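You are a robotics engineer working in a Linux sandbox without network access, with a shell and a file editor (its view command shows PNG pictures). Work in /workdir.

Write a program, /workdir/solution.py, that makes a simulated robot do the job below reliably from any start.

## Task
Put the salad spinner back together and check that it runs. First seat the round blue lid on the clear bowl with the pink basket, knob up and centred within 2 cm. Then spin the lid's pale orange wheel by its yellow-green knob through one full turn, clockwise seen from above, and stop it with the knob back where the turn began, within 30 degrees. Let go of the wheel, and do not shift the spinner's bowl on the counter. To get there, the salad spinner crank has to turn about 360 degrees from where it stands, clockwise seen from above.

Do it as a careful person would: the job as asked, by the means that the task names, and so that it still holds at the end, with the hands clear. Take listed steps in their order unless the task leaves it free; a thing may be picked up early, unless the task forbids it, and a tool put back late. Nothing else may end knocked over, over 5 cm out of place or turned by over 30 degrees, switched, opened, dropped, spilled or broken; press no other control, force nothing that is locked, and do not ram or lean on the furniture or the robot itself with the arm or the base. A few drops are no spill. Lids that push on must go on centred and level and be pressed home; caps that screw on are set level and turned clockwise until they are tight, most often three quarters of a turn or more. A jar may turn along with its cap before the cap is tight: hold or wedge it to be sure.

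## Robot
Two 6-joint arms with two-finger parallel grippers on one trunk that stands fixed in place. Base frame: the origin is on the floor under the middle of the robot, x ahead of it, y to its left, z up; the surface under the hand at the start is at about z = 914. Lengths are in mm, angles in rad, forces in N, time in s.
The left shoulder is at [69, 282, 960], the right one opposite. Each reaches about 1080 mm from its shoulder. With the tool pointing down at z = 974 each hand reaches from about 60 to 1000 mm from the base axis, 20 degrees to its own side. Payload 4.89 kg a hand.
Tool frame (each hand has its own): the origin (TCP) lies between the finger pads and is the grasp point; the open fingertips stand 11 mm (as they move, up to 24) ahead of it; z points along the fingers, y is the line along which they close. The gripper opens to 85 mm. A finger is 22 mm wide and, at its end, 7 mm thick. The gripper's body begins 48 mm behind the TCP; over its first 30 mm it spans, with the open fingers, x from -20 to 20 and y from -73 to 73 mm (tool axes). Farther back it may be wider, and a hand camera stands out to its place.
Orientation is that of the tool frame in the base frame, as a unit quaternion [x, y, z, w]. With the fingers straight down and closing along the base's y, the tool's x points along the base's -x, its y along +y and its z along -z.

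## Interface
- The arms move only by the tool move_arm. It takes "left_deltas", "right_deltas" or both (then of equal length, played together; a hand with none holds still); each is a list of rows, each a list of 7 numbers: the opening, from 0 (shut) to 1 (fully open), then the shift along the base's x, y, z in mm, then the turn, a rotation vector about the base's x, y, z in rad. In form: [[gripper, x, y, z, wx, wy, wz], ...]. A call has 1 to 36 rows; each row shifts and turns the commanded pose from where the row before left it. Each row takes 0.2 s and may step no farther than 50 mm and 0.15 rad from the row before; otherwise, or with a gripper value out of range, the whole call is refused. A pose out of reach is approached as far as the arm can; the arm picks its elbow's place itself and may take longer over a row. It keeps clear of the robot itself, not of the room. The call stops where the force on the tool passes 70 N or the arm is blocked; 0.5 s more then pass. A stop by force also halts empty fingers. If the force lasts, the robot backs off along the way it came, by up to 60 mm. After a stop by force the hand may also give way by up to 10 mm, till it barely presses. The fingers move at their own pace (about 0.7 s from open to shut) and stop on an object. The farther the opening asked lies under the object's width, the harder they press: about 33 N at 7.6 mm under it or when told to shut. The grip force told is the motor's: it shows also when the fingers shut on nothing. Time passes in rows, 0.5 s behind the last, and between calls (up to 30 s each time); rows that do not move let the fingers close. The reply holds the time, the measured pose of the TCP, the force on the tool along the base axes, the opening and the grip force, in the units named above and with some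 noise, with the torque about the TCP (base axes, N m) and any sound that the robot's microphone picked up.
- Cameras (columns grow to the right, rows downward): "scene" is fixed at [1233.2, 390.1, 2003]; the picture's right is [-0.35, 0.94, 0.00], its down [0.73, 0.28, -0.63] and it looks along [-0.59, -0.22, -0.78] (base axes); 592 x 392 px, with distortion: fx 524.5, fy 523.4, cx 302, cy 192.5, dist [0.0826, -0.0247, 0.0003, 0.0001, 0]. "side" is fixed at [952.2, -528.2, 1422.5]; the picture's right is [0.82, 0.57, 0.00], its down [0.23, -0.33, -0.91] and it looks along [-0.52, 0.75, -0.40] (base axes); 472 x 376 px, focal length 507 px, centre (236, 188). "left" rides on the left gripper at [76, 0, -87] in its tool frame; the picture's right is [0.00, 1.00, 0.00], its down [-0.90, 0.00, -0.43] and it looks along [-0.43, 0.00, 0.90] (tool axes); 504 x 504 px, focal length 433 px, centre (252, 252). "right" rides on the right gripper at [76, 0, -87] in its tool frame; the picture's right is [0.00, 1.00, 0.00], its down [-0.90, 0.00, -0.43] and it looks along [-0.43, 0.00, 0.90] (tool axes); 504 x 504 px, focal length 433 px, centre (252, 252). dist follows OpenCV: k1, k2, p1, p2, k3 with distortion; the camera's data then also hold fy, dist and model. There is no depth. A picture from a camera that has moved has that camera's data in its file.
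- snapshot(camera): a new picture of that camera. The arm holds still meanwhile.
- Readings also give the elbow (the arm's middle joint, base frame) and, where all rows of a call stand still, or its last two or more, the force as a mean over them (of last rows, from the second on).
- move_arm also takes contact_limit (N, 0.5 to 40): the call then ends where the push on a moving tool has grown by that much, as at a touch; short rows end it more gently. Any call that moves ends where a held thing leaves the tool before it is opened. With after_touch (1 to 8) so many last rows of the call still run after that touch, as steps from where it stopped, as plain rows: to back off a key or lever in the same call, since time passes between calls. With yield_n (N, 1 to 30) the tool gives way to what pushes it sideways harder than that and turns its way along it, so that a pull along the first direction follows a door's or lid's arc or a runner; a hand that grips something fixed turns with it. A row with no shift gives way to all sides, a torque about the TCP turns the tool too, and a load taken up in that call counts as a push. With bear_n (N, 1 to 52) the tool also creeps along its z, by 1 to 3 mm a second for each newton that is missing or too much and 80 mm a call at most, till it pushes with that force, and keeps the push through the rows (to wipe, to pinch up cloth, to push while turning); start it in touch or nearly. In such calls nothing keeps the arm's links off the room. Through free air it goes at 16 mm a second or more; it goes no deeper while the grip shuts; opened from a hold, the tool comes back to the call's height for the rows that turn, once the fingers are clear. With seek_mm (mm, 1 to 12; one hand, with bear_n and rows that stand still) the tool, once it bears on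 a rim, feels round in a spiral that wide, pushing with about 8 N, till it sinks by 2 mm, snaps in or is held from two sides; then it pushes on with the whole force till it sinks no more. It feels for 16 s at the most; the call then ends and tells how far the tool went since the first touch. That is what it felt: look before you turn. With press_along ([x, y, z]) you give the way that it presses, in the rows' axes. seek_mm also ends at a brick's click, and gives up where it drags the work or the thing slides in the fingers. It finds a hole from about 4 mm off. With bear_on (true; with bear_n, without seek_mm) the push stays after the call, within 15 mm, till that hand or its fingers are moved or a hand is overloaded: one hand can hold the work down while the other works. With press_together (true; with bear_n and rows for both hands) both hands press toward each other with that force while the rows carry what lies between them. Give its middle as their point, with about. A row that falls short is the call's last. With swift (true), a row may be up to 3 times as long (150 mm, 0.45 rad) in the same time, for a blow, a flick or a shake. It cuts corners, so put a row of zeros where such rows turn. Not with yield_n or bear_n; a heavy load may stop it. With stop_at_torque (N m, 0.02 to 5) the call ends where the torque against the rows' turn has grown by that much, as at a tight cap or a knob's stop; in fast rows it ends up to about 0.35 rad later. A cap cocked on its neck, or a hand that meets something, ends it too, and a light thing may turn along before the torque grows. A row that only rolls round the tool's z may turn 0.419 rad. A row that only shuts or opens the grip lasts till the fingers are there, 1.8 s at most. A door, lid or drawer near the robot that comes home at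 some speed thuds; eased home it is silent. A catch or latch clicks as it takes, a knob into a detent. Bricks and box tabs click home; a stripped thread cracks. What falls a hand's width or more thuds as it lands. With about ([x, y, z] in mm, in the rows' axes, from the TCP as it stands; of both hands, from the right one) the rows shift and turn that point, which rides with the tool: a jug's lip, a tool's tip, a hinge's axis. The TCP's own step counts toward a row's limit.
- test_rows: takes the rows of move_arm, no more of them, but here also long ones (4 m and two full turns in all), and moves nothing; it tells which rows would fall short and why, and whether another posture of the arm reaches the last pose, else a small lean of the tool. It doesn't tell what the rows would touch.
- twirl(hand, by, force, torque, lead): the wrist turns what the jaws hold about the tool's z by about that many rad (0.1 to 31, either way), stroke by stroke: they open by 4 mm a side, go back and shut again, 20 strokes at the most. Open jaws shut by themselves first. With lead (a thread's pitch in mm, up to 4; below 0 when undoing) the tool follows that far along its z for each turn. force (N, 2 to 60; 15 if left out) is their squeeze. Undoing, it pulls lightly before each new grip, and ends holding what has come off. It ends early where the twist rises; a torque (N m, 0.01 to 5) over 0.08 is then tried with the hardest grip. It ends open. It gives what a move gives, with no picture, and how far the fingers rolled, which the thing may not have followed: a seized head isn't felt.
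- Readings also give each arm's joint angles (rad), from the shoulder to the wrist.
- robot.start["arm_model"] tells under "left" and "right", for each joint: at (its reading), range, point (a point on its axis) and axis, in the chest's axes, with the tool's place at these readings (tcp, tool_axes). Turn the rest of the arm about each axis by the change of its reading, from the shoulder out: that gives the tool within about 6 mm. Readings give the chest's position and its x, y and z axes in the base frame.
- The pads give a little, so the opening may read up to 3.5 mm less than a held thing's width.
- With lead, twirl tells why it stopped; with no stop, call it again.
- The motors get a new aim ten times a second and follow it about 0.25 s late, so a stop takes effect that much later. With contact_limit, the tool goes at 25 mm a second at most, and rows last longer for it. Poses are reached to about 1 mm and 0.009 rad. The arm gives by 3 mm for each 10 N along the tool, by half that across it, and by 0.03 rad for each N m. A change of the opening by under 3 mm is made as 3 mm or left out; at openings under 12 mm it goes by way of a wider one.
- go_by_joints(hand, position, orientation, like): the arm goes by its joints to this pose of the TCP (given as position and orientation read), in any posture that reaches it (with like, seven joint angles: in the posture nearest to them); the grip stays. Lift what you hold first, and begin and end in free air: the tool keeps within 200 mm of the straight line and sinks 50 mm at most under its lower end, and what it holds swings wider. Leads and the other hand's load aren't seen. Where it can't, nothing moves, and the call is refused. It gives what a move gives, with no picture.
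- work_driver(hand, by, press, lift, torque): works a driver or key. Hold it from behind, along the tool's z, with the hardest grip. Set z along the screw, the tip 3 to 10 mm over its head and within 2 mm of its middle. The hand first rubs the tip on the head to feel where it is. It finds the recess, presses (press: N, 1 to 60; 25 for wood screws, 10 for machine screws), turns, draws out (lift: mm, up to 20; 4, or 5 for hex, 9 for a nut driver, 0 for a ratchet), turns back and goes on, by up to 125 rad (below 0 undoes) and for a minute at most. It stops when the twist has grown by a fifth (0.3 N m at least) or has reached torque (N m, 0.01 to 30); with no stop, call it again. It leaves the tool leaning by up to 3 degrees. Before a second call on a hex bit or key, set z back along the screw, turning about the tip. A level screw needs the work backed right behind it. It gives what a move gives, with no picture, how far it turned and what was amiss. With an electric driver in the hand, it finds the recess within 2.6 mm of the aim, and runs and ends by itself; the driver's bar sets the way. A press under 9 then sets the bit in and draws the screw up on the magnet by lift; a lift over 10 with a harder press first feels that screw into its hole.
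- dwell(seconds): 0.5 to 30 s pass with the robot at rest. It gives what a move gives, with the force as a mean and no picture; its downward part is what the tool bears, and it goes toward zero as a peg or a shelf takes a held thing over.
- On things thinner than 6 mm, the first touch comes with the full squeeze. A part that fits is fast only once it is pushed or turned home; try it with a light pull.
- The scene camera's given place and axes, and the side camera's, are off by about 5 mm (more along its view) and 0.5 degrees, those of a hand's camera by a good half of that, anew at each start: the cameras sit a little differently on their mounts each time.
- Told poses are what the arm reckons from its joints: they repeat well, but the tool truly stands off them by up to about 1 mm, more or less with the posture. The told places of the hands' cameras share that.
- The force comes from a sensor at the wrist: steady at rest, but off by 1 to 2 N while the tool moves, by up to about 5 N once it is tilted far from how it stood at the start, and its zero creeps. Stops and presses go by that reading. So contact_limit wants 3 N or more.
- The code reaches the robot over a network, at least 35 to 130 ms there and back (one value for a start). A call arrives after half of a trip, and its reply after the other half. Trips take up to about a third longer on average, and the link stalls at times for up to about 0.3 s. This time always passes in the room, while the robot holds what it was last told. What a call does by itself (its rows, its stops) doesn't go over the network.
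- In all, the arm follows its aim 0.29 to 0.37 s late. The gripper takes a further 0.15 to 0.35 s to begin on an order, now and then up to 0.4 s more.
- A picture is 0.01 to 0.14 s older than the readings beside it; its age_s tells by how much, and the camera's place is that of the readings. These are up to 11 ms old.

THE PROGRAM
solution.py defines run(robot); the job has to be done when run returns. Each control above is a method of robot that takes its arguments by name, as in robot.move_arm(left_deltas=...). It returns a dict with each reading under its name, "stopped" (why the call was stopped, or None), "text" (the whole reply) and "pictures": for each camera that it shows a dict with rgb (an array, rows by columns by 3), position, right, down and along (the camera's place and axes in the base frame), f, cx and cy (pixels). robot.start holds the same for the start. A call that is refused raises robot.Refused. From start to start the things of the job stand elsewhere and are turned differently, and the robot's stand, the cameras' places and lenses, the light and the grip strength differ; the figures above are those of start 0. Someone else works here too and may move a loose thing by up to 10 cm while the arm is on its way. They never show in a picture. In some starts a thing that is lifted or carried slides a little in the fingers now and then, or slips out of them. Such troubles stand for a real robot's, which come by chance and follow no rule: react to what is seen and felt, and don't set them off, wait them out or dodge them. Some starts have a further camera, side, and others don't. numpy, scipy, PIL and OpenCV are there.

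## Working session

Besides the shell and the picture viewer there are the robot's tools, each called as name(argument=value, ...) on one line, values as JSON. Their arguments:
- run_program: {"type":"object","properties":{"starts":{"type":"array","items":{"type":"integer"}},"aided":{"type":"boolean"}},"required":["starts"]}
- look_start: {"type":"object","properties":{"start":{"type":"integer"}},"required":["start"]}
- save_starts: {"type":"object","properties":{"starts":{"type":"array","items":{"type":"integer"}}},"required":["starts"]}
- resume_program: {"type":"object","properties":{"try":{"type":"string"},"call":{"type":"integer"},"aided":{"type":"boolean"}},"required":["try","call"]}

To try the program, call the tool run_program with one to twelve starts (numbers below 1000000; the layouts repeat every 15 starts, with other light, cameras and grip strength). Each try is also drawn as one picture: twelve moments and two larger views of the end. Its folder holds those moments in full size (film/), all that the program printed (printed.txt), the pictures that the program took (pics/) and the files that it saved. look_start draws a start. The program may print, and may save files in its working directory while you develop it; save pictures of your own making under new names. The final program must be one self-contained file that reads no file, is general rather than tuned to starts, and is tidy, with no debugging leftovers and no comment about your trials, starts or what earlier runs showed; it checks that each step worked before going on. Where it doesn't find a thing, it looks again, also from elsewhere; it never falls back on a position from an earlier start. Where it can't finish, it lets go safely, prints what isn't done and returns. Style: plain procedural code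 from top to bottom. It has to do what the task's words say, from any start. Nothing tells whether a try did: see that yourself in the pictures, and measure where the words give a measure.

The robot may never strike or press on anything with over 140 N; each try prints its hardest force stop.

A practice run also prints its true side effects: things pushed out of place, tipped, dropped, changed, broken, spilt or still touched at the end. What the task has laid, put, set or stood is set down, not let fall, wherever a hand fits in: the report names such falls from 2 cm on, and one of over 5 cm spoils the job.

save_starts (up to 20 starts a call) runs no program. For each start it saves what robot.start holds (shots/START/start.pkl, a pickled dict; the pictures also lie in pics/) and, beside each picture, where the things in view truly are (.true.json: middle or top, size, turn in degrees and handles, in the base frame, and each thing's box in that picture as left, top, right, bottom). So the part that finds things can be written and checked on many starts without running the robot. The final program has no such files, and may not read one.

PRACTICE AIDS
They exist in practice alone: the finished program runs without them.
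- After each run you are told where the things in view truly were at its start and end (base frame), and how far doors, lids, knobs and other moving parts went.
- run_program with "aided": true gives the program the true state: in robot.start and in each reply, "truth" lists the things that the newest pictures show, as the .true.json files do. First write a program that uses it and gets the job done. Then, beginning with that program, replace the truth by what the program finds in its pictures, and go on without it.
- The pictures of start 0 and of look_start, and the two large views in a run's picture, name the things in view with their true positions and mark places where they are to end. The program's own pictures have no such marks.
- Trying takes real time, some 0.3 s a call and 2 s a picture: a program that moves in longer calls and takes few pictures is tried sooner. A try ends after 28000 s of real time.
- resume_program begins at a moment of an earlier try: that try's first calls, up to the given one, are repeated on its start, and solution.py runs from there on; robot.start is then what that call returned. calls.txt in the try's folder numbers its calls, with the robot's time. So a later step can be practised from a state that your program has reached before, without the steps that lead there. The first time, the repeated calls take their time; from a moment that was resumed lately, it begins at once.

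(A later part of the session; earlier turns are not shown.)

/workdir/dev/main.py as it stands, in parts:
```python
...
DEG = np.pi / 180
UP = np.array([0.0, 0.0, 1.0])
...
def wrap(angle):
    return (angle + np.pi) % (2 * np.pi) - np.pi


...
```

```bash
cd /workdir; cat -n dev/main.py | sed -n 1,330p
```

```text
     1	"""Seat the salad spinner's lid on its bowl, then crank the lid's wheel through one clockwise turn.
     2	
     3	The lid is carried by its knob. To crank, the knob is held loosely between the fingers while
     4	the hand circles the wheel's axis, so that hardly any side force reaches the bowl.
     5	Lengths are in mm and angles in rad, in the base frame.
     6	"""
     7	import itertools
     8	from types import SimpleNamespace
     9	
    10	import cv2
    11	import numpy as np
    12	from scipy.optimize import least_squares
    13	from scipy.spatial.transform import Rotation
    14	
    15	DEG = np.pi / 180
    16	UP = np.array([0.0, 0.0, 1.0])
    17	OTHER = {"left": "right", "right": "left"}
    18	SIDE = {"left": 1, "right": -1}
    19	
    20	# The spinner. Outlines are rings of (radius, height over the thing's underside).
    21	COUNTER = 914.0
    22	RIM = COUNTER + 128.0
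    23	SEAT = RIM - 2.0                    # underside of the seated lid
    24	LID_BODY = [(117.7, 0.0), (118.3, 17.0), (112.0, 32.0), (77.6, 36.6)]
    25	LID_RECESS = [(77.6, 36.6)]
    26	WHEEL = [(58.5, 38.5)]
    27	KNOB = [(16.0, 41.0), (16.0, 63.0), (15.0, 64.3)]
    28	BASKET = [(102.0, 118.0), (74.0, 18.0)]
    29	WHEEL_OFFSET = 14.3                 # from the lid's middle to the wheel's axis
    30	CRANK_RADIUS = 37.8                 # from the wheel's axis to the knob
    31	KNOB_MIDDLE = 55.0                  # height at which the pads meet the knob
    32	KNOB_WIDTH = 33.0
    33	
    34	# The robot.
    35	HAND_CAMERA = np.array([76.0, 0.0, -87.0])
    36	FULL_GAP = 85.0
    37	STRADDLE, CAGE = 0.62, 0.48         # openings to pass over the knob and to hold it loosely
    38	MOST_STRETCH = 800.0                # from shoulder to wrist
    39	MOST_TWIST = 150 * DEG              # of the wrist, either way
    40	
    41	# Clearances.
    42	HOVER = 45.0                        # of the hand over its place at the knob
    43	LOW_LIFT = 15.0                     # of the carried lid over the counter
    44	OVER_RIM = 18.0                     # of the carried lid over the bowl
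    45	BESIDE = 262.0                      # between the middles of lid and bowl, side by side
    46	
    47	
    48	class CannotFinish(Exception):
    49	    """The job cannot go on; the message says why."""
    50	
    51	
    52	# ---------------------------------------------------------------------------------- geometry
    53	
    54	def unit(angle):
    55	    return np.array([np.cos(angle), np.sin(angle), 0.0])
    56	
    57	
    58	def bearing(vector):
    59	    return np.arctan2(vector[1], vector[0])
    60	
    61	
    62	def wrap(angle):
    63	    return (angle + np.pi) % (2 * np.pi) - np.pi
    64	
    65	
    66	def apart(a, b):
    67	    """Level distance between two points."""
    68	    return np.hypot(a[0] - b[0], a[1] - b[1])
    69	
    70	
    71	def at_height(point, height):
    72	    return np.array([point[0], point[1], height])
    73	
    74	
    75	def spin(angle):
    76	    return Rotation.from_rotvec(angle * UP)
    77	
    78	
    79	def rings(outline, count=90):
    80	    """Points on the rings of an outline, round the origin."""
    81	    angles = np.linspace(0, 2 * np.pi, count, endpoint=False)
    82	    circle = np.stack([np.cos(angles), np.sin(angles), np.zeros(count)], 1)
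    83	    return np.concatenate([radius * circle + height * UP for radius, height in outline])
    84	
    85	
    86	def make_lid(state):
    87	    """The lid from x, y, z of its underside, two tilts, and the bearings of its wheel and crank."""
    88	    tilt = Rotation.from_rotvec([state[3], state[4], 0.0])
    89	    axle = state[:3] + tilt.apply(WHEEL_OFFSET * unit(state[5]))
    90	    knob = axle + tilt.apply(CRANK_RADIUS * unit(state[6]))
    91	    return SimpleNamespace(state=state, middle=state[:3], tilt=tilt, axle=axle, knob=knob,
    92	                           wheel_angle=state[5] - state[6])
    93	
    94	
    95	def moved_lid(lid, before, after):
    96	    """Where a held lid is after the hand has gone from one pose to another."""
    97	    turn = after[1] * before[1].inv()
    98	    normal = (turn * lid.tilt).apply(UP)
    99	    yaw = turn.as_rotvec()[2]
   100	    middle = after[0] + turn.apply(lid.middle - before[0])
   101	    return make_lid(np.r_[middle, np.cross(UP, normal)[:2], lid.state[5:] + yaw])
   102	
   103	
   104	# ----------------------------------------------------------------------------------- pictures
   105	
   106	def colour_cast(rgb):
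   107	    """A camera's colour cast, from a picture of mostly grey things."""
   108	    pixels = cv2.blur(rgb, (5, 5)).reshape(-1, 3).astype(float)
   109	    pixels = pixels[(pixels.min(1) > 30) & (pixels.max(1) < 245)]
   110	    return np.median(pixels / pixels.mean(1, keepdims=True), axis=0) if len(pixels) else np.ones(3)
   111	
   112	
   113	def make_camera(picture, mount):
   114	    """A picture's camera, its told pose corrected by `mount` (a shift and a turn in its own axes)."""
   115	    axes = np.array([picture["right"], picture["down"], picture["along"]], float)
   116	    return SimpleNamespace(
   117	        position=np.array(picture["position"], float) + mount[:3] @ axes,
   118	        axes=Rotation.from_rotvec(mount[3:]).as_matrix() @ axes,
   119	        focal=np.array([picture["f"], picture.get("fy", picture["f"])]),
   120	        centre=np.array([picture["cx"], picture["cy"]]),
   121	        dist=picture.get("dist", np.zeros(5)))
   122	
   123	
   124	def make_view(picture, mount, cast):
   125	    """A camera with maps of how blue, pink and yellow-green its pixels are; NaN where they are black."""
   126	    view = make_camera(picture, mount)
   127	    raw = cv2.GaussianBlur(picture["rgb"].astype(np.float32), (0, 0), 0.8)
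   128	    burnt = np.clip((raw.min(2, keepdims=True) - 225) / 25, 0, 1)
   129	    balanced = raw / (cast + burnt * (1 - cast)).astype(np.float32) + 10
   130	    black = (raw.max(2) < 0.3 * np.percentile(raw.max(2), 75)).astype(np.uint8)
   131	    balanced[cv2.dilate(black, np.ones((3, 3))) > 0] = np.nan
   132	    r, g, b = np.moveaxis(balanced, 2, 0)
   133	    view.blue = (b - r) / (b + r)
   134	    view.green = np.minimum((1.5 * g - r - 0.5 * b) / (r + g), (g - b) / (g + b))
   135	    view.pink = np.where(view.blue < 0.12, (r + 0.5 * b - 1.5 * g) / (r + g), np.nan)
   136	    view.grey = np.where((np.abs(view.blue) < 0.15) & (view.pink < 0.06), g, np.nan)
   137	    return view
   138	
   139	
   140	def project(camera, points):
   141	    """Pixel coordinates of points."""
   142	    local = (points - camera.position) @ camera.axes.T
   143	    xy = local[..., :2] / np.maximum(local[..., 2:], 1.0)
   144	    r2 = np.minimum((xy ** 2).sum(-1, keepdims=True), 1.0)
   145	    return camera.centre + camera.focal * xy * (1 + camera.dist[0] * r2 + camera.dist[1] * r2 ** 2)
   146	
   147	
   148	def sample(image, pixels):
   149	    """An image's values at a table of pixel coordinates; NaN outside the image."""
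   150	    pixels = np.clip(pixels, -10, 10000).astype(np.float32)
   151	    return cv2.remap(image, pixels[..., 0], pixels[..., 1], cv2.INTER_LINEAR, borderValue=np.nan)
   152	
   153	
   154	def peak_offset(before, peak, after):
   155	    """Where the parabola through three neighbouring values has its top."""
   156	    return np.clip(0.5 * (before - after) / np.minimum(before - 2 * peak + after, -1e-9), -1, 1)
   157	
   158	
   159	def work_area(height, cell):
   160	    """A level grid of points over the area in front of the robot."""
   161	    x, y = np.meshgrid(np.arange(300.0, 1100.0, cell), np.arange(-650.0, 650.0, cell))
   162	    return np.stack([x, y, np.full(x.shape, height)], -1)
   163	
   164	
   165	def match_grain(plan, other, half=18, search=14):
   166	    """Yield (row, column, shift) for patches of one plan of the counter that are found in another."""
   167	    wide = half + search
   168	    for row, col in itertools.product(*(range(wide, size - wide, 20) for size in plan.shape)):
   169	        patch = plan[row - half:row + half + 1, col - half:col + half + 1]
   170	        area = other[row - wide:row + wide + 1, col - wide:col + wide + 1]
   171	        if patch.std() > 3 and area.std() > 3:
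   172	            score = cv2.matchTemplate(area, patch, cv2.TM_CCOEFF_NORMED)
   173	            v, u = np.unravel_index(score.argmax(), score.shape)
   174	            if score[v, u] > 0.75 and 0 < min(u, v) and max(u, v) < 2 * search:
   175	                yield row, col, [u - search + peak_offset(*score[v, u - 1:u + 2]),
   176	                                 v - search + peak_offset(*score[v - 1:v + 2, u]), 0.0]
   177	
   178	
   179	def solve_mount(pictures, cast):
   180	    """The mount error that makes the counter's grain agree between a hand's pictures, or None."""
   181	    grid = work_area(COUNTER, 1.0)
   182	    told = [make_view(picture, np.zeros(6), cast) for picture in pictures]
   183	    plans = [sample(view.grey, project(view, grid)) for view in told]
   184	    matches = [(i, j, grid[row, col], grid[row, col] + shift)
   185	               for i, j in itertools.combinations(range(len(plans)), 2)
   186	               for row, col, shift in match_grain(plans[i], plans[j])]
   187	    if len(matches) < 40:
   188	        return None
   189	    first, second, here, there = map(np.array, zip(*matches))
   190	
   191	    def corrected(index, points, mount):
   192	        true = [make_camera(picture, mount) for picture in pictures]
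   193	        turns = np.array([a.axes.T @ b.axes for a, b in zip(true, told)])[index]
   194	        rays = np.einsum("nij,nj->ni", turns, points - np.array([view.position for view in told])[index])
   195	        origins = np.array([camera.position for camera in true])[index]
   196	        return (origins + rays * ((COUNTER - origins[:, 2:]) / rays[:, 2:]))[:, :2]
   197	
   198	    def misfit(mount):
   199	        gaps = corrected(first, here, mount) - corrected(second, there, mount)
   200	        return np.r_[gaps.ravel(), mount / [5, 5, 5, 0.01, 0.01, 0.01]]
   201	
   202	    mount = np.zeros(6)
   203	    for loss in ("soft_l1", "cauchy"):
   204	        mount = least_squares(misfit, mount, loss=loss, f_scale=0.5, x_scale="jac").x
   205	    return mount if np.median(np.abs(misfit(mount))) < 0.8 else None
   206	
   207	
   208	def locate(view, mask, height, inside, outside):
   209	    """The place at that height where `mask` best covers the `inside` points and spares the `outside` ones."""
   210	    mask = mask.astype(np.float32)
   211	    places = work_area(height, 10.0).reshape(-1, 3)
   212	    nearby = np.array([[x, y, 0.0] for x in range(-10, 11, 2) for y in range(-10, 11, 2)])
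   213	    for _ in range(2):
   214	        covered, spilt = (np.nan_to_num(sample(mask, project(view, places[:, None] + points))).mean(1)
   215	                          for points in (inside, outside))
   216	        score = covered - spilt
   217	        best = places[score > score.max() - 0.01]
   218	        best = best[np.linalg.norm(best - places[score.argmax()], axis=1) < 25].mean(0)
   219	        places = best + nearby
   220	    return score.max(), best
   221	
   222	
   223	def spot_lid(view):
   224	    """Rough middle of the lid's underside, on the counter or on the bowl, or None."""
   225	    inside, outside = rings([(86, 35), (108, 32)], 24), rings([(30, 39), (128, 15), (140, 0)], 24)
   226	    score, place = max((locate(view, view.blue > 0.07, height, inside, outside) for height in (COUNTER, SEAT)),
   227	                       key=lambda found: found[0])
   228	    return place if score > 0.35 else None
   229	
   230	
   231	def spot_bowl(view):
   232	    """Rough middle of the bowl's foot, or None."""
   233	    inside, outside = rings([(98, 116), (85, 70), (68, 25)], 24), rings([(116, 120), (108, 70)], 24)
   234	    score, place = locate(view, view.pink > 0.07, COUNTER, inside, outside)
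   235	    return place if score > 0.2 else None
   236	
   237	
   238	def find_edges(view, image, points, search):
   239	    """Look for a drop in `image` within `search` mm of the outline of the convex body on `points`."""
   240	    pixels = project(view, points)
   241	    corner = cv2.convexHull(pixels.astype(np.float32), returnPoints=False)[:, 0]
   242	    following = np.roll(corner, -1)
   243	    sides = pixels[following] - pixels[corner]
   244	    lengths = np.linalg.norm(sides, axis=1) + 1e-9
   245	    along = np.linspace(0, lengths.sum(), 90, endpoint=False)
   246	    side = np.searchsorted(np.cumsum(lengths), along, side="right")
   247	    share = (1 - (np.cumsum(lengths)[side] - along) / lengths[side])[:, None]
   248	    normals = sides[side][:, ::-1] * [1, -1] / lengths[side, None]
   249	    outline = pixels[corner[side]] + share * sides[side]
   250	    scale = np.linalg.norm(points.mean(0) - view.position) / view.focal[0]
   251	    reach = max(3, round(search / scale)) + 2
   252	    steps = np.arange(-reach, reach + 1.0)
   253	    profile = sample(image, outline[:, None] + steps[:, None] * normals[:, None])
   254	    drop = np.nan_to_num(profile[:, :-2] - profile[:, 2:])
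   255	    rows, peak = np.arange(len(drop)), drop[:, 1:-1].argmax(1) + 1
   256	    offset = steps[peak + 1] + peak_offset(drop[rows, peak - 1], drop[rows, peak], drop[rows, peak + 1])
   257	    visible = np.isfinite(profile[:, reach - 4:reach + 5]).all(1)
   258	    keep = visible & (drop[rows, peak] > 0.015)
   259	    return SimpleNamespace(start=corner[side][keep], end=following[side][keep], share=share[keep],
   260	                           normals=normals[keep], level=((outline * normals).sum(1) + offset)[keep],
   261	                           scale=scale, visible=visible.sum())
   262	
   263	
   264	def edge_misses(view, points, edges):
   265	    """How far, in mm, a body's outline lies outside the edges found for it."""
   266	    outline = project(view, points[edges.start] + edges.share * (points[edges.end] - points[edges.start]))
   267	    return ((outline * edges.normals).sum(1) - edges.level) * edges.scale
   268	
   269	
   270	def fit_outlines(view, images, bodies, guess, leeway):
   271	    """Fit a state, so that the outlines of `bodies(state)` lie on edges in `images`.
   272	
   273	    Returns the state and, for each body, the share of its visible outline that agrees.
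   274	    """
   275	    state = guess
   276	    for search, tolerance in ((9, 3.0), (6, 1.5), (4, 0.8), (3, 0.6)):
   277	        found = [find_edges(view, image, points, search) for image, points in zip(images, bodies(state))]
   278	
   279	        def misfit(trial):
   280	            misses = np.concatenate([edge_misses(view, *pair) for pair in zip(bodies(trial), found)])
   281	            return np.r_[np.sign(misses) * np.sqrt(np.log1p((misses / tolerance) ** 2)), (trial - guess) / leeway]
   282	
   283	        state = least_squares(misfit, state, x_scale="jac", max_nfev=25).x
   284	    return state, [(np.abs(edge_misses(view, points, edges)) < 1.5 * max(1, edges.scale)).sum() / max(edges.visible, 25)
   285	                   for points, edges in zip(bodies(state), found)]
   286	
   287	
   288	def lid_bodies(state):
   289	    lid = make_lid(state)
   290	    parts = ((lid.middle, LID_BODY), (lid.middle, LID_RECESS), (lid.axle, WHEEL), (lid.knob, KNOB))
   291	    return [origin + lid.tilt.apply(rings(outline)) for origin, outline in parts]
   292	
   293	
   294	def fit_lid(view, guess, height_leeway, tilt_leeway):
   295	    """The lid near a guessed state, or None where the picture doesn't bear it out."""
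   296	    leeway = np.array([20, 20, height_leeway, tilt_leeway, tilt_leeway, 0.3, 0.3])
   297	    state, agreed = fit_outlines(view, (view.blue, view.blue, -view.blue, view.green), lid_bodies, guess, leeway)
   298	    body, recess, wheel, knob = agreed
   299	    return make_lid(state) if wheel > 0.55 and knob > 0.3 and max(body, recess) > 0.45 else None
   300	
   301	
   302	def best_bearing(view, image, middle, radius, disc):
   303	    """The bearing from `middle` at which a disc of points, `radius` away, finds the most in `image`."""
   304	    angles = np.arange(0, 360, 4) * DEG
   305	    places = middle + radius * np.array([unit(angle) for angle in angles])
   306	    return angles[np.nan_to_num(sample(image, project(view, places[:, None] + disc))).mean(1).argmax()]
   307	
   308	
   309	def measure_lid(view, place):
   310	    """The whole state of the lid that was spotted at `place`, or None."""
   311	    wheel = best_bearing(view, -np.clip(view.blue, -0.05, 0.1), place, WHEEL_OFFSET, rings([(48, 38), (55, 38)], 36))
   312	    crank = best_bearing(view, view.green, place + WHEEL_OFFSET * unit(wheel), CRANK_RADIUS,
   313	                         rings([(5, 64), (13, 64), (13, 45)], 12))
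   314	    lid = fit_lid(view, np.r_[place, 0, 0, wheel, crank], 30, 15 * DEG)
   315	    if lid is not None and lid.tilt.magnitude() < 5 * DEG:
   316	        for height, tilt_leeway in ((COUNTER, 0.02 * DEG), (SEAT, 0.3 * DEG)):
   317	            if abs(lid.middle[2] - height) < 8:
   318	                return fit_lid(view, np.r_[lid.middle[:2], height, 0, 0, lid.state[5:]], 0.1, tilt_leeway)
   319	    return lid
   320	
   321	
   322	def measure_bowl(view, place, outline):
   323	    """The middle of the bowl's foot, from an outline of the basket that was spotted at `place`, or None."""
   324	    def bodies(xy):
   325	        return [at_height(xy, COUNTER) + rings(outline)]
   326	
   327	    xy, (agreed,) = fit_outlines(view, (view.pink,), bodies, place[:2], 20.0)
   328	    return at_height(xy, COUNTER) if agreed > 0.4 else None
   329	
   330	
```

```bash
cd /workdir; cat -n dev/main.py | sed -n 330,760p
```

```text
   330	
   331	# ------------------------------------------------------------------------------------- motion
   332	
   333	def pose_of(rig, hand):
   334	    return np.array(rig.now[hand + "_position"], float), Rotation.from_quat(rig.now[hand + "_orientation"])
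   335	
   336	
   337	def heading(rig, hand, point):
   338	    """The bearing of a point from an arm's base."""
   339	    return bearing(point - rig.base[hand])
   340	
   341	
   342	def facing(towards, lean=0.0, twist=0.0):
   343	    """Fingers down with the camera looking along `towards`; then twisted, and leant that way."""
   344	    return spin(towards) * Rotation.from_rotvec([0, -lean, 0]) * spin(twist) * Rotation.from_quat([0, 1, 0, 0])
   345	
   346	
   347	def reaches(rig, hand, position, orientation):
   348	    """Whether the arm takes this pose with its elbow still bent."""
   349	    wrist = position - orientation.apply([0, 0, 242.0])
   350	    out = np.sqrt(max(apart(wrist, rig.base[hand]) ** 2 - 134.0 ** 2, 0)) - 100.0
   351	    return np.hypot(out, wrist[2] - rig.base[hand][2]) < MOST_STRETCH
   352	
   353	
   354	def follow(rig, hand, poses, step=40.0, **limits):
   355	    """Lead a hand through poses on straight lines. Returns whether it arrived without being stopped."""
   356	    rows, (position, orientation) = [], pose_of(rig, hand)
   357	    for goal, turned in poses:
   358	        shift, turn = goal - position, (turned * orientation.inv()).as_rotvec()
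   359	        count = int(max(np.linalg.norm(shift) / step, np.linalg.norm(turn) / 0.14)) + 1
   360	        rows += [[rig.opening[hand], *(shift / count).tolist(), *(turn / count).tolist()]] * count
   361	        position, orientation = goal, turned
   362	    for first in range(0, len(rows), 36):
   363	        rig.now = rig.robot.move_arm(**{hand + "_deltas": rows[first:first + 36]}, **limits)
   364	        if rig.now["stopped"]:
   365	            return False
   366	    return np.linalg.norm(pose_of(rig, hand)[0] - position) < 6
   367	
   368	
   369	def rise(rig, hand, by, **limits):
   370	    position, orientation = pose_of(rig, hand)
   371	    return follow(rig, hand, [(position + by * UP, orientation)], **limits)
   372	
   373	
   374	def set_opening(rig, hand, opening):
   375	    if opening != rig.opening[hand]:
   376	        rig.opening[hand] = opening
   377	        rig.now = rig.robot.move_arm(**{hand + "_deltas": [[opening, 0, 0, 0, 0, 0, 0]] * 2})
   378	
   379	
   380	def travel(rig, hand, position, orientation):
   381	    """Take an empty hand to a pose in free air, going up first where it is low among the things."""
   382	    start, held = pose_of(rig, hand)
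   383	    way = [(position, orientation)]
   384	    if start[2] < SEAT + 110:
   385	        clear = start + (SEAT + 110 - start[2]) * UP
   386	        while not reaches(rig, hand, clear, held):
   387	            clear = clear - 10 * unit(heading(rig, hand, start))
   388	        way.insert(0, (clear, held))
   389	    return follow(rig, hand, way)
   390	
   391	
   392	def park(rig, hand):
   393	    """Take a hand back to its own side, out of the way."""
   394	    position = np.array([400.0, 450.0 * SIDE[hand], 1250.0])
   395	    if np.linalg.norm(pose_of(rig, hand)[0] - position) > 20:
   396	        travel(rig, hand, position, facing(0.0))
   397	
   398	
   399	# ------------------------------------------------------------------------------------ looking
   400	
   401	def snapshot(rig, camera):
   402	    """A picture taken once the arms have come to rest."""
   403	    rig.now = rig.robot.dwell(seconds=0.5)
   404	    return rig.robot.snapshot(camera=camera)["pictures"][camera]
   405	
   406	
   407	def look(rig, camera):
   408	    return make_view(snapshot(rig, camera), rig.mount[camera], rig.cast[camera])
   409	
   410	
   411	def look_at(rig, hand, target, distance, lean=0.0, aside=0.0):
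   412	    """A hand's view of `target`, clear of the fingers, from as steeply above as `lean` and the reach allow."""
   413	    in_tool = HAND_CAMERA + distance * np.array([-0.3, 0.0, 0.954])
   414	    for lean in np.arange(lean, 65 * DEG, 2 * DEG):
   415	        orientation = facing(heading(rig, hand, target) + aside, lean)
   416	        position = target - orientation.apply(in_tool)
   417	        if reaches(rig, hand, position, orientation):
   418	            travel(rig, hand, position, orientation)
   419	            break
   420	    set_opening(rig, hand, 1.0)
   421	    return look(rig, hand)
   422	
   423	
   424	def calibrate(rig, hand):
   425	    """Find how a hand's camera really sits on its mount; where that fails, its told pose has to do."""
   426	    stations = ((560, 1190, -55, 0), (560, 1320, 0, 0), (560, 1190, 55, 0), (660, 1195, 0, 0), (520, 1200, 0, 20))
   427	    pictures = []
   428	    for y in (200.0, 100.0):
   429	        for x, z, towards, lean in stations:
   430	            travel(rig, hand, np.array([x, y * SIDE[hand], z]), facing(towards * DEG, lean * DEG))
   431	            pictures.append(snapshot(rig, hand))
   432	        mount = solve_mount(pictures, rig.cast[hand])
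   433	        if mount is not None:
   434	            rig.mount[hand] = mount
   435	            break
   436	    park(rig, hand)
   437	
   438	
   439	def places_to_look(rig, spot, last_seen):
   440	    """Where a thing was last seen, then where the fixed cameras see it, then all over the counter."""
   441	    if last_seen is not None:
   442	        yield last_seen
   443	    for camera in rig.fixed_cameras:
   444	        place = spot(look(rig, camera))
   445	        if place is not None:
   446	            yield place
   447	    for x, y in itertools.product((650.0, 820.0), (-200.0, 50.0, 300.0)):
   448	        yield np.array([x, y, COUNTER])
   449	
   450	
   451	def search(rig, hand, spot, measure, top, last_seen):
   452	    """Find and measure a thing, `top` high, with a hand's camera; None if it is nowhere to be seen."""
   453	    park(rig, OTHER[hand])
   454	    for place in places_to_look(rig, spot, last_seen):
   455	        for distance, aside in ((350, 0), (350, 0), (310, 25), (390, -25)):
   456	            aimed = place
   457	            view = look_at(rig, hand, aimed + top * UP, distance, aside=aside * DEG)
   458	            place = spot(view)
   459	            if place is None:
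   460	                break
   461	            found = measure(view, place) if np.linalg.norm(place - aimed) < 40 else None
   462	            if found is not None:
   463	                return found
   464	    return None
   465	
   466	
   467	def find_bowl(rig, hand, last_seen=None):
   468	    bowl = search(rig, hand, spot_bowl, lambda view, place: measure_bowl(view, place, BASKET[:1]), 118, last_seen)
   469	    if bowl is None:
   470	        raise CannotFinish("the bowl is nowhere to be seen")
   471	    return bowl
   472	
   473	
   474	def find_lid(rig, hand, last_seen=None):
   475	    lid = search(rig, hand, spot_lid, measure_lid, 35, last_seen)
   476	    if lid is None:
   477	        raise CannotFinish("the lid is nowhere to be seen lying knob up")
   478	    return lid
   479	
   480	
   481	def check_bowl(rig, hand, bowl):
   482	    """Look under the lid from the side. Returns the bowl's place, which is new only if it has moved."""
   483	    for lean, aside in ((52, 0), (46, 15), (58, -15)):
   484	        view = look_at(rig, hand, bowl + 85 * UP, 480, lean * DEG, aside * DEG)
   485	        place = spot_bowl(view)
   486	        seen = None if place is None else measure_bowl(view, place, BASKET)
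   487	        if seen is not None:
   488	            return seen if apart(seen, bowl) > 6 else bowl
   489	    return bowl
   490	
   491	
   492	# ----------------------------------------------------------------------------- moving the lid
   493	
   494	def grip_pose(lid, orientation, higher=0.0):
   495	    """The hand's pose with the knob between its pads; `orientation` is meant for a level lid."""
   496	    lean = np.arccos(min(1.0, -orientation.apply(UP)[2]))
   497	    from_knob = (KNOB_MIDDLE + higher + 7 * lean) * UP - orientation.apply(10 * UP)
   498	    return lid.knob + lid.tilt.apply(from_knob), lid.tilt * orientation
   499	
   500	
   501	def carry_pose(rig, hand, lid, held, place):
   502	    """The pose that brings the lid, held in the pose `held`, level to `place`; the hand turns with its arm."""
   503	    turn = spin(heading(rig, hand, place) - heading(rig, hand, lid.middle)) * lid.tilt.inv()
   504	    return place + turn.apply(held[0] - lid.middle), turn * held[1]
   505	
   506	
   507	def clears_bowl(pose, bowl):
   508	    """Whether the hand's camera, which stands out from it, stays off the bowl."""
   509	    camera = pose[0] + pose[1].apply(HAND_CAMERA)
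   510	    return camera[2] > RIM + 40 or apart(camera, bowl) > 155
   511	
   512	
   513	def beside_places(lid, bowl):
   514	    """Places next to the bowl on the lid's side, from the nearest on towards the robot, but on the counter."""
   515	    towards = bearing(lid.middle - bowl)
   516	    places = [bowl + BESIDE * unit(towards + np.sign(towards) * swing * DEG) for swing in (0, 10, 20, 30)]
   517	    return places[:1] + [place for place in places[1:] if place[0] > min(lid.middle[0], bowl[0]) - 40]
   518	
   519	
   520	def plan_with(rig, hand, lid, bowl, lean, route):
   521	    """A plan to take the knob with that lean and bring the lid along `route`, or None if it can't be done."""
   522	    orientation = facing(heading(rig, hand, lid.middle), lean)
   523	    held = grip_pose(lid, orientation)
   524	    poses = [held, grip_pose(lid, orientation, HOVER)] + [carry_pose(rig, hand, lid, held, place) for place in route]
   525	    if all(reaches(rig, hand, *pose) and clears_bowl(pose, bowl) for pose in poses):
   526	        return SimpleNamespace(hand=hand, orientation=orientation, route=route)
   527	    return None
   528	
   529	
   530	def plan_carry(rig, lid, bowl):
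   531	    """Plan to bring the lid over the bowl or, where neither arm reaches both, next to the bowl."""
   532	    hands = sorted(OTHER, key=lambda hand: apart(bowl, rig.base[hand]))
   533	    leans = np.arange(0, 21, 4) * DEG
   534	    high, low = RIM + OVER_RIM, COUNTER + LOW_LIFT
   535	    places = beside_places(lid, bowl)
   536	    if lid.middle[2] > COUNTER + 8:
   537	        high = max(high, lid.middle[2] + OVER_RIM)
   538	        routes = [[at_height(lid.middle, high), at_height(bowl, high)]]
   539	    else:
   540	        routes = [[at_height(place, low), at_height(place, high), at_height(bowl, high)] for place in places]
   541	    options = [(hand, lean, route) for lean in leans for hand in hands for route in routes]
   542	    if apart(lid.middle, places[-1]) > 15:
   543	        nearer = [at_height(places[-1], max(low, lid.middle[2] + LOW_LIFT))]
   544	        options += [(hands[1], lean, nearer) for lean in leans]
   545	    for hand, lean, route in options:
   546	        plan = plan_with(rig, hand, lid, bowl, lean, route)
   547	        if plan is not None:
   548	            return plan
   549	    raise CannotFinish("the arms cannot reach the lid and the bowl")
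   550	
   551	
   552	def straddle_knob(rig, hand, lid, orientation, higher=0.0):
   553	    """Bring the open fingers down round the knob. Returns the lid as last seen, or None if it has moved."""
   554	    set_opening(rig, hand, STRADDLE)
   555	    for _ in range(3):
   556	        above = grip_pose(lid, orientation, HOVER)
   557	        if not follow(rig, hand, [above]):
   558	            return None
   559	        lid = fit_lid(look(rig, hand), lid.state, 0.3, 0.2 * DEG)
   560	        if lid is None:
   561	            return None
   562	        if apart(grip_pose(lid, orientation, HOVER)[0], above[0]) < 3:
   563	            break
   564	    else:
   565	        return None
   566	    goal = grip_pose(lid, orientation, higher)
   567	    follow(rig, hand, [goal], step=5, contact_limit=5)
   568	    lid = fit_lid(look(rig, hand), lid.state, 0.3, 0.2 * DEG)
   569	    if lid is not None and np.linalg.norm(grip_pose(lid, orientation, higher)[0] - pose_of(rig, hand)[0]) < 4.5:
   570	        return lid
   571	    rise(rig, hand, HOVER)
   572	    return None
   573	
   574	
   575	def holds_knob(rig, hand):
   576	    return rig.opening[hand] == 0 and abs(rig.now[hand + "_finger_gap"] - KNOB_WIDTH) < 5
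   577	
   578	
   579	def lid_in_hand(rig, hand, expected):
   580	    """The held lid as the hand's camera sees it, or None if it no longer hangs about as expected."""
   581	    view = look(rig, hand)
   582	    lid = fit_lid(view, expected.state, 3, 2 * DEG) if holds_knob(rig, hand) else None
   583	    if lid is None or expected.knob[2] - lid.knob[2] > 8 or (lid.tilt * expected.tilt.inv()).magnitude() > 8 * DEG:
   584	        return None
   585	    return lid
   586	
   587	
   588	def carry(rig, hand, lid, places):
   589	    """Carry the held lid level through places. Returns it as seen there, or None if it has slipped."""
   590	    held = pose_of(rig, hand)
   591	    poses = [carry_pose(rig, hand, lid, held, place) for place in places]
   592	    if not all(reaches(rig, hand, pose[0] - 10 * UP, pose[1]) for pose in poses):
   593	        return None
   594	    if not follow(rig, hand, poses, step=25):
   595	        return None
   596	    return lid_in_hand(rig, hand, moved_lid(lid, held, poses[-1]))
   597	
   598	
   599	def let_go(rig, hand):
   600	    """Lower what the hand holds till it rests, open the fingers and lift them off."""
   601	    if holds_knob(rig, hand):
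   602	        rise(rig, hand, COUNTER + KNOB_MIDDLE - pose_of(rig, hand)[0][2], step=3, contact_limit=4)
   603	    set_opening(rig, hand, STRADDLE)
   604	    rise(rig, hand, HOVER)
   605	
   606	
   607	def move_lid(rig, plan, lid, bowl):
   608	    """Take the lid by its knob and set it down at the end of the plan's route. Returns the bowl's place."""
   609	    hand = plan.hand
   610	    lid = straddle_knob(rig, hand, lid, plan.orientation)
   611	    if lid is None:
   612	        return bowl
   613	    set_opening(rig, hand, 0.0)
   614	    if holds_knob(rig, hand):
   615	        held = pose_of(rig, hand)
   616	        lifted = (held[0] + LOW_LIFT * UP, held[1])
   617	        follow(rig, hand, [lifted], step=5)
   618	        lid = lid_in_hand(rig, hand, moved_lid(lid, held, lifted))
   619	        for leg in (plan.route[:1], plan.route[1:]):
   620	            if lid is not None and leg:
   621	                lid = carry(rig, hand, lid, leg)
   622	        if lid is not None and len(plan.route) > 1:
   623	            bowl = check_bowl(rig, OTHER[hand], bowl)
   624	            for _ in range(3):
   625	                if lid is not None:
   626	                    lid = carry(rig, hand, lid, [at_height(bowl, RIM + 10)])
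   627	                if lid is None or apart(lid.middle, bowl) < 1.0:
   628	                    break
   629	    let_go(rig, hand)
   630	    return bowl
   631	
   632	
   633	def is_seated(lid, bowl, tolerance):
   634	    return apart(lid.middle, bowl) < tolerance and abs(lid.middle[2] - SEAT) < 5 and lid.tilt.magnitude() < 4 * DEG
   635	
   636	
   637	# ----------------------------------------------------------------------------------- cranking
   638	
   639	def crank(rig, hand, lid, by):
   640	    """Push the knob round by up to about half a turn, clockwise if `by` is positive."""
   641	    towards = heading(rig, hand, lid.axle)
   642	    farthest = make_lid(np.r_[lid.state[:6], towards])
   643	    lean = next((lean for lean in np.arange(0, 18, 2) * DEG
   644	                 if reaches(rig, hand, *grip_pose(farthest, facing(towards, lean), 20))), 18 * DEG)
   645	    higher = 4 + 25 * lean
   646	
   647	    # The fingers close along the knob's path; they are alike, so the wrist's range can be centred on the stroke.
   648	    twist = wrap(2 * (lid.state[6] - towards - by / 2)) / 2 + by / 2
   649	    first, last = np.clip([twist, twist - by], -MOST_TWIST, MOST_TWIST)
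   650	    lid = straddle_knob(rig, hand, lid, facing(towards, lean, first), higher)
   651	    if lid is None:
   652	        return
   653	    set_opening(rig, hand, CAGE)
   654	
   655	    # The hand runs ahead of the knob by the play between the fingers, and goes back by it at the end.
   656	    play = np.sign(by) * (CAGE * FULL_GAP - KNOB_WIDTH) / 2 / CRANK_RADIUS
   657	    poses = []
   658	    for share in np.linspace(0, 1, int(abs(by) / (5.5 * DEG)) + 2)[1:]:
   659	        ahead = make_lid(np.r_[lid.state[:6], lid.state[6] - share * (by + play)])
   660	        poses.append(grip_pose(ahead, facing(towards, lean, first + share * (last - first)), higher))
   661	    poses.append(grip_pose(make_lid(np.r_[lid.state[:6], lid.state[6] - by]), facing(towards, lean, last), higher))
   662	    follow(rig, hand, poses)
   663	    set_opening(rig, hand, STRADDLE)
   664	    rise(rig, hand, HOVER)
   665	
   666	
   667	# ------------------------------------------------------------------------------------ the job
   668	
   669	def seat_lid(rig, lid, bowl):
   670	    """Work on till the lid is seen to be seated. Returns the lid and the bowl's place."""
   671	    near = min(OTHER, key=lambda hand: apart(bowl, rig.base[hand]))
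   672	    hand, times_on_bowl = near, 0
   673	    for _ in range(12):
   674	        if lid.middle[2] > COUNTER + 60:
   675	            times_on_bowl += 1
   676	            if not is_seated(lid, bowl, 4):
   677	                bowl = check_bowl(rig, OTHER[hand], bowl)
   678	            if is_seated(lid, bowl, 4 if times_on_bowl < 3 else 12):
   679	                return lid, bowl
   680	        elif times_on_bowl:
   681	            bowl = find_bowl(rig, near, bowl)
   682	        plan = plan_carry(rig, lid, bowl)
   683	        park(rig, OTHER[plan.hand])
   684	        if plan.hand == hand:
   685	            bowl = move_lid(rig, plan, lid, bowl)
   686	        hand = plan.hand
   687	        last_seen = lid.middle
   688	        position = pose_of(rig, hand)[0]
   689	        if position[2] < SEAT + 125:
   690	            last_seen = at_height(position, SEAT if position[2] > SEAT + 60 else COUNTER)
   691	        lid = find_lid(rig, hand, last_seen)
   692	    raise CannotFinish("the lid would not stay seated")
   693	
   694	
   695	def do_job(rig):
   696	    for hand in OTHER:
   697	        park(rig, hand)
   698	    for hand in OTHER:
   699	        calibrate(rig, hand)
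   700	    bowl = find_bowl(rig, "left")
   701	    hand = min(OTHER, key=lambda name: apart(bowl, rig.base[name]))
   702	    lid = find_lid(rig, hand)
   703	    first_angle = lid.wheel_angle
   704	
   705	    lid, bowl = seat_lid(rig, lid, bowl)
   706	    rig.undone = "the wheel has not made its full turn"
   707	    hand = min(OTHER, key=lambda name: apart(bowl, rig.base[name]))
   708	    lid = find_lid(rig, hand, lid.middle)
   709	    turned = wrap(lid.wheel_angle - first_angle)
   710	    goal = 2 * np.pi + turned / 2
   711	    for _ in range(8):
   712	        if abs(goal - turned) < 8 * DEG:
   713	            break
   714	        by = goal - turned if abs(goal - turned) < 200 * DEG else np.pi
   715	        before = lid.wheel_angle
   716	        crank(rig, hand, lid, by)
   717	        lid = find_lid(rig, hand, lid.middle)
   718	        turned += by / 2 + wrap(lid.wheel_angle - before - by / 2)
   719	    else:
   720	        raise CannotFinish("the wheel would not follow")
   721	    print(f"Done: the lid sits {apart(lid.middle, bowl):.1f} mm off the bowl's middle, "
   722	          f"and the wheel has turned {turned / DEG:.0f} degrees clockwise.")
   723	
   724	
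   725	def run(robot):
   726	    start = robot.start
   727	    cameras = list(start["pictures"])
   728	    rig = SimpleNamespace(
   729	        robot=robot, now=start, opening={"left": 1.0, "right": 1.0},
   730	        base={hand: np.add(start["chest position"], start["arm_model"][hand]["point"][0]) for hand in OTHER},
   731	        cast={camera: colour_cast(start["pictures"][camera]["rgb"]) for camera in cameras},
   732	        mount={camera: np.zeros(6) for camera in cameras},
   733	        fixed_cameras=[camera for camera in cameras if camera not in OTHER],
   734	        undone="the lid is not seated and the wheel is not turned")
   735	    try:
   736	        do_job(rig)
   737	    except (CannotFinish, robot.Refused) as reason:
   738	        print(f"Not finished: {rig.undone}; {reason}.")
   739	    for hand in OTHER:
   740	        if rig.opening[hand] == 0:
   741	            let_go(rig, hand)
   742	        park(rig, hand)
```

```bash
cd /workdir; cat > dev/devlog.py <<'EOF'


# ---- development logging (not part of the final program)
import time as _time, pickle as _pickle
_log = open("log.txt", "w")
_depth = [0]
_state = {"truth": None, "clock": 0}
def _fmt(v):
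    if v is None or isinstance(v, (str, bool, np.bool_)):
        return str(v)
    if isinstance(v, SimpleNamespace):
        if hasattr(v, "state"):
            s = v.state
            return "lid(%.1f %.1f %.1f tilt %.1f %.1f ax %.1f cr %.1f wa %.1f)" % (*s[:3], *(s[3:] / DEG), wrap(v.wheel_angle) / DEG)
        if hasattr(v, "route"):
            return "plan(%s lean %.0f %s)" % (v.hand, np.degrees(np.arccos(min(1, -v.orientation.apply(UP)[2]))), [np.round(r).tolist() for r in v.route])
        return "."
    if isinstance(v, Rotation):
        return "R"
    if isinstance(v, np.ndarray):
        return str(np.round(v, 3 if np.abs(v).max() < 8 else 1).tolist()) if v.size < 8 else "arr"
    if isinstance(v, (float, np.floating)):
        return "%.2f" % v
    if isinstance(v, (list, tuple)):
        return "[" + ",".join(_fmt(x) for x in v[:4]) + "]"
    if isinstance(v, (int, np.integer)):
        return str(v)
    return "."
def _say(text):
    _log.write("%6.1f %s%s\n" % (_state["clock"], "  " * _depth[0], text)); _log.flush()
def _wrap(name, entry=True):
    fn = globals()[name]
    def inner(*a, **k):
        if entry:
            _say("%s(%s)" % (name, ", ".join(x for x in (_fmt(x) for x in a) if x != ".")))
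        _depth[0] += 1
        try:
            r = fn(*a, **k)
        finally:
            _depth[0] -= 1
        if r is not None or not entry or name.startswith("find") or name == "straddle_knob":
            _say("%s -> %s" % (name, _fmt(r)))
        return r
    globals()[name] = inner
for _n in ("calibrate", "find_bowl", "find_lid", "check_bowl", "straddle_knob", "carry", "let_go", "move_lid", "crank", "seat_lid", "turn_wheel", "set_down"):
    if _n in globals(): _wrap(_n)
for _n in ("solve_mount", "spot_lid", "spot_bowl", "measure_bowl", "fit_lid", "plan_carry", "lid_in_hand"):
    if _n in globals(): _wrap(_n, False)
_fo = fit_outlines
def fit_outlines(*a, **k):
    r = _fo(*a, **k)
    _say("  agreed %s" % np.round(r[1], 2).tolist())
    return r
class _Robot:
    def __init__(self, robot):
        self._r = robot; self.start = robot.start; self.Refused = robot.Refused; self.n = 0; self.shots = []
    def __getattr__(self, name):
        fn = getattr(self._r, name)
        def inner(**k):
            r = fn(**k); self.n += 1
            _state["clock"] = r.get("clock", _state["clock"])
            if name == "move_arm":
                hand = "left" if "left_deltas" in k else "right"
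                rows = k[hand + "_deltas"]
                want = np.sum([x[1:4] for x in rows], 0)
                if r["stopped"] or np.linalg.norm(r[hand + "_force"]) > 6 or "contact_limit" in k:
                    _say("#%d move %s %d rows -> %s F %s gap %s stopped %s" % (self.n, hand, len(rows), r[hand + "_position"], r[hand + "_force"], r[hand + "_finger_gap"], r["stopped"]))
            if name == "snapshot":
                t = r.get("truth") or []
                txt = ""
                for thing in t:
                    nm = thing.get("name", "")
                    if "lid" in nm or "bowl" in nm:
                        txt += " | %s %s %s" % (nm[-10:], thing.get("middle", thing.get("top")), thing.get("turn"))
                _say("#%d snap %s%s" % (self.n, k["camera"], txt))
                self.shots.append((self.n, k["camera"], r["pictures"][k["camera"]], t))
            return r
        return inner
_run = run
def run(robot):
    proxy = _Robot(robot)
    try:
        _run(proxy)
    finally:
        _pickle.dump({"start": {k: v for k, v in robot.start.items()}, "shots": proxy.shots}, open("data.pkl", "wb"))
EOF
python3 - <<'EOF'
import json,glob
f=sorted(glob.glob('/workdir/shots/0/pics/*.true.json'))[0]
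print(open(f).read()[:1500])
EOF
cat dev/t_vis.py | head -60; ls runs | tail -20
```

```text
{"time_s": 0.0, "things": [{"name": "salad spinner lid", "centre": [596.0, -49.0, 931.0], "size": [236.0, 236.0, 34.0], "yaw": 121.0, "tilt": 0, "foot_top_z": [914.0, 948.0], "handles": [[538.0, 47.0, 933.0]], "box": [0, 204, 30, 333]}, {"name": "salad spinner", "centre": [582.0, 284.0, 978.0], "size": [226.0, 226.0, 128.0], "yaw": -81.0, "tilt": 0, "foot_top_z": [914.0, 1042.0], "box": [73, 154, 355, 412]}, {"name": "salad spinner crank", "centre": [590.0, -55.0, 956.0], "handles": [[576.0, -31.0, 970.0]], "moves": "turns", "axis": [0.0, 0.0, -1.0], "pivot": [595.0, -63.0, 950.0], "now": 0.0, "shut_open": [0.0, 360.0]}, {"name": "salad spinner basket", "centre": [582.0, 284.0, 969.0], "moves": "turns", "axis": [0.0, 0.0, 1.0], "pivot": [582.0, 284.0, 914.0], "now": -0.0, "shut_open": [0.0, 360.0], "box": [91, 173, 340, 397]}, {"name": "gallon jar lid", "centre": [722.0, -462.0, 1158.0], "size": [94.0, 90.0, 23.0], "yaw": 0.0, "tilt": 0, "foot_top_z": [1146.0, 1169.0]}]}
import pickle, time, sys
from main import *
import main
np.set_printoptions(precision=1,suppress=True,linewidth=170)
M=pickle.load(open('mounts.pkl','rb'))
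fo=main.fit_outlines; AG=[]
def spy(*a):
    r=fo(*a); AG.append(np.round(r[1],2).tolist()); return r
main.fit_outlines=spy
def tstate(T):
    l=T['salad spinner lid']; c=T['salad spinner crank']
    L=np.array(l['centre'])-[0,0,17]; y=np.radians(l['yaw'])
    return np.r_[L,0,0,y+np.radians(146.2),y-np.radians(c['now'])]
for s in map(int,sys.argv[1:]):
    D=pickle.load(open(f'../runs/012_start{s}/data.pkl','rb'))
    for d in D:
        if d['cam'] not in('left','right') or d['tag'] in('cal','start'): continue
        v=make_view(d['pic'],*M[s,d['cam']]); T=d['truth']; tag=d['tag']; ts=tstate(T); B=np.array(T['salad spinner']['centre'])-[0,0,64]
        t=time.time(); AG.clear()
        if tag=='lid':
            p=spot_lid(v); l=measure_lid(v,p); o=(p-ts[:3], None if l is None else np.r_[l.state[:3]-ts[:3],np.degrees(wrap(l.state[3:]-ts[3:]))])
        elif tag in('near','held','around'):
            l=fit_lid(v,ts+[2,-2,0,0,0,0.05,-0.05],*((3,2*DEG) if tag=='held' else (.3,.2*DEG))); o=(None if l is None else np.r_[l.state[:3]-ts[:3],np.degrees(wrap(l.state[3:]-ts[3:]))],)
        else:
            p=spot_bowl(v); b=None if p is None else measure_bowl(v,p,BASKET[:1] if tag=='bowl' else BASKET); o=(None if p is None else (p-B)[:2], None if b is None else (b-B)[:2])
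        print(s,d['cam'][0],tag,*o,AG[-1:], )
002_start0
003_start0
004_start0
005_start0
006_start0
007_start0
008_start1
008_start13
008_start3
008_start9
012_start23
012_start24
012_start49
012_start61
012_start62
```

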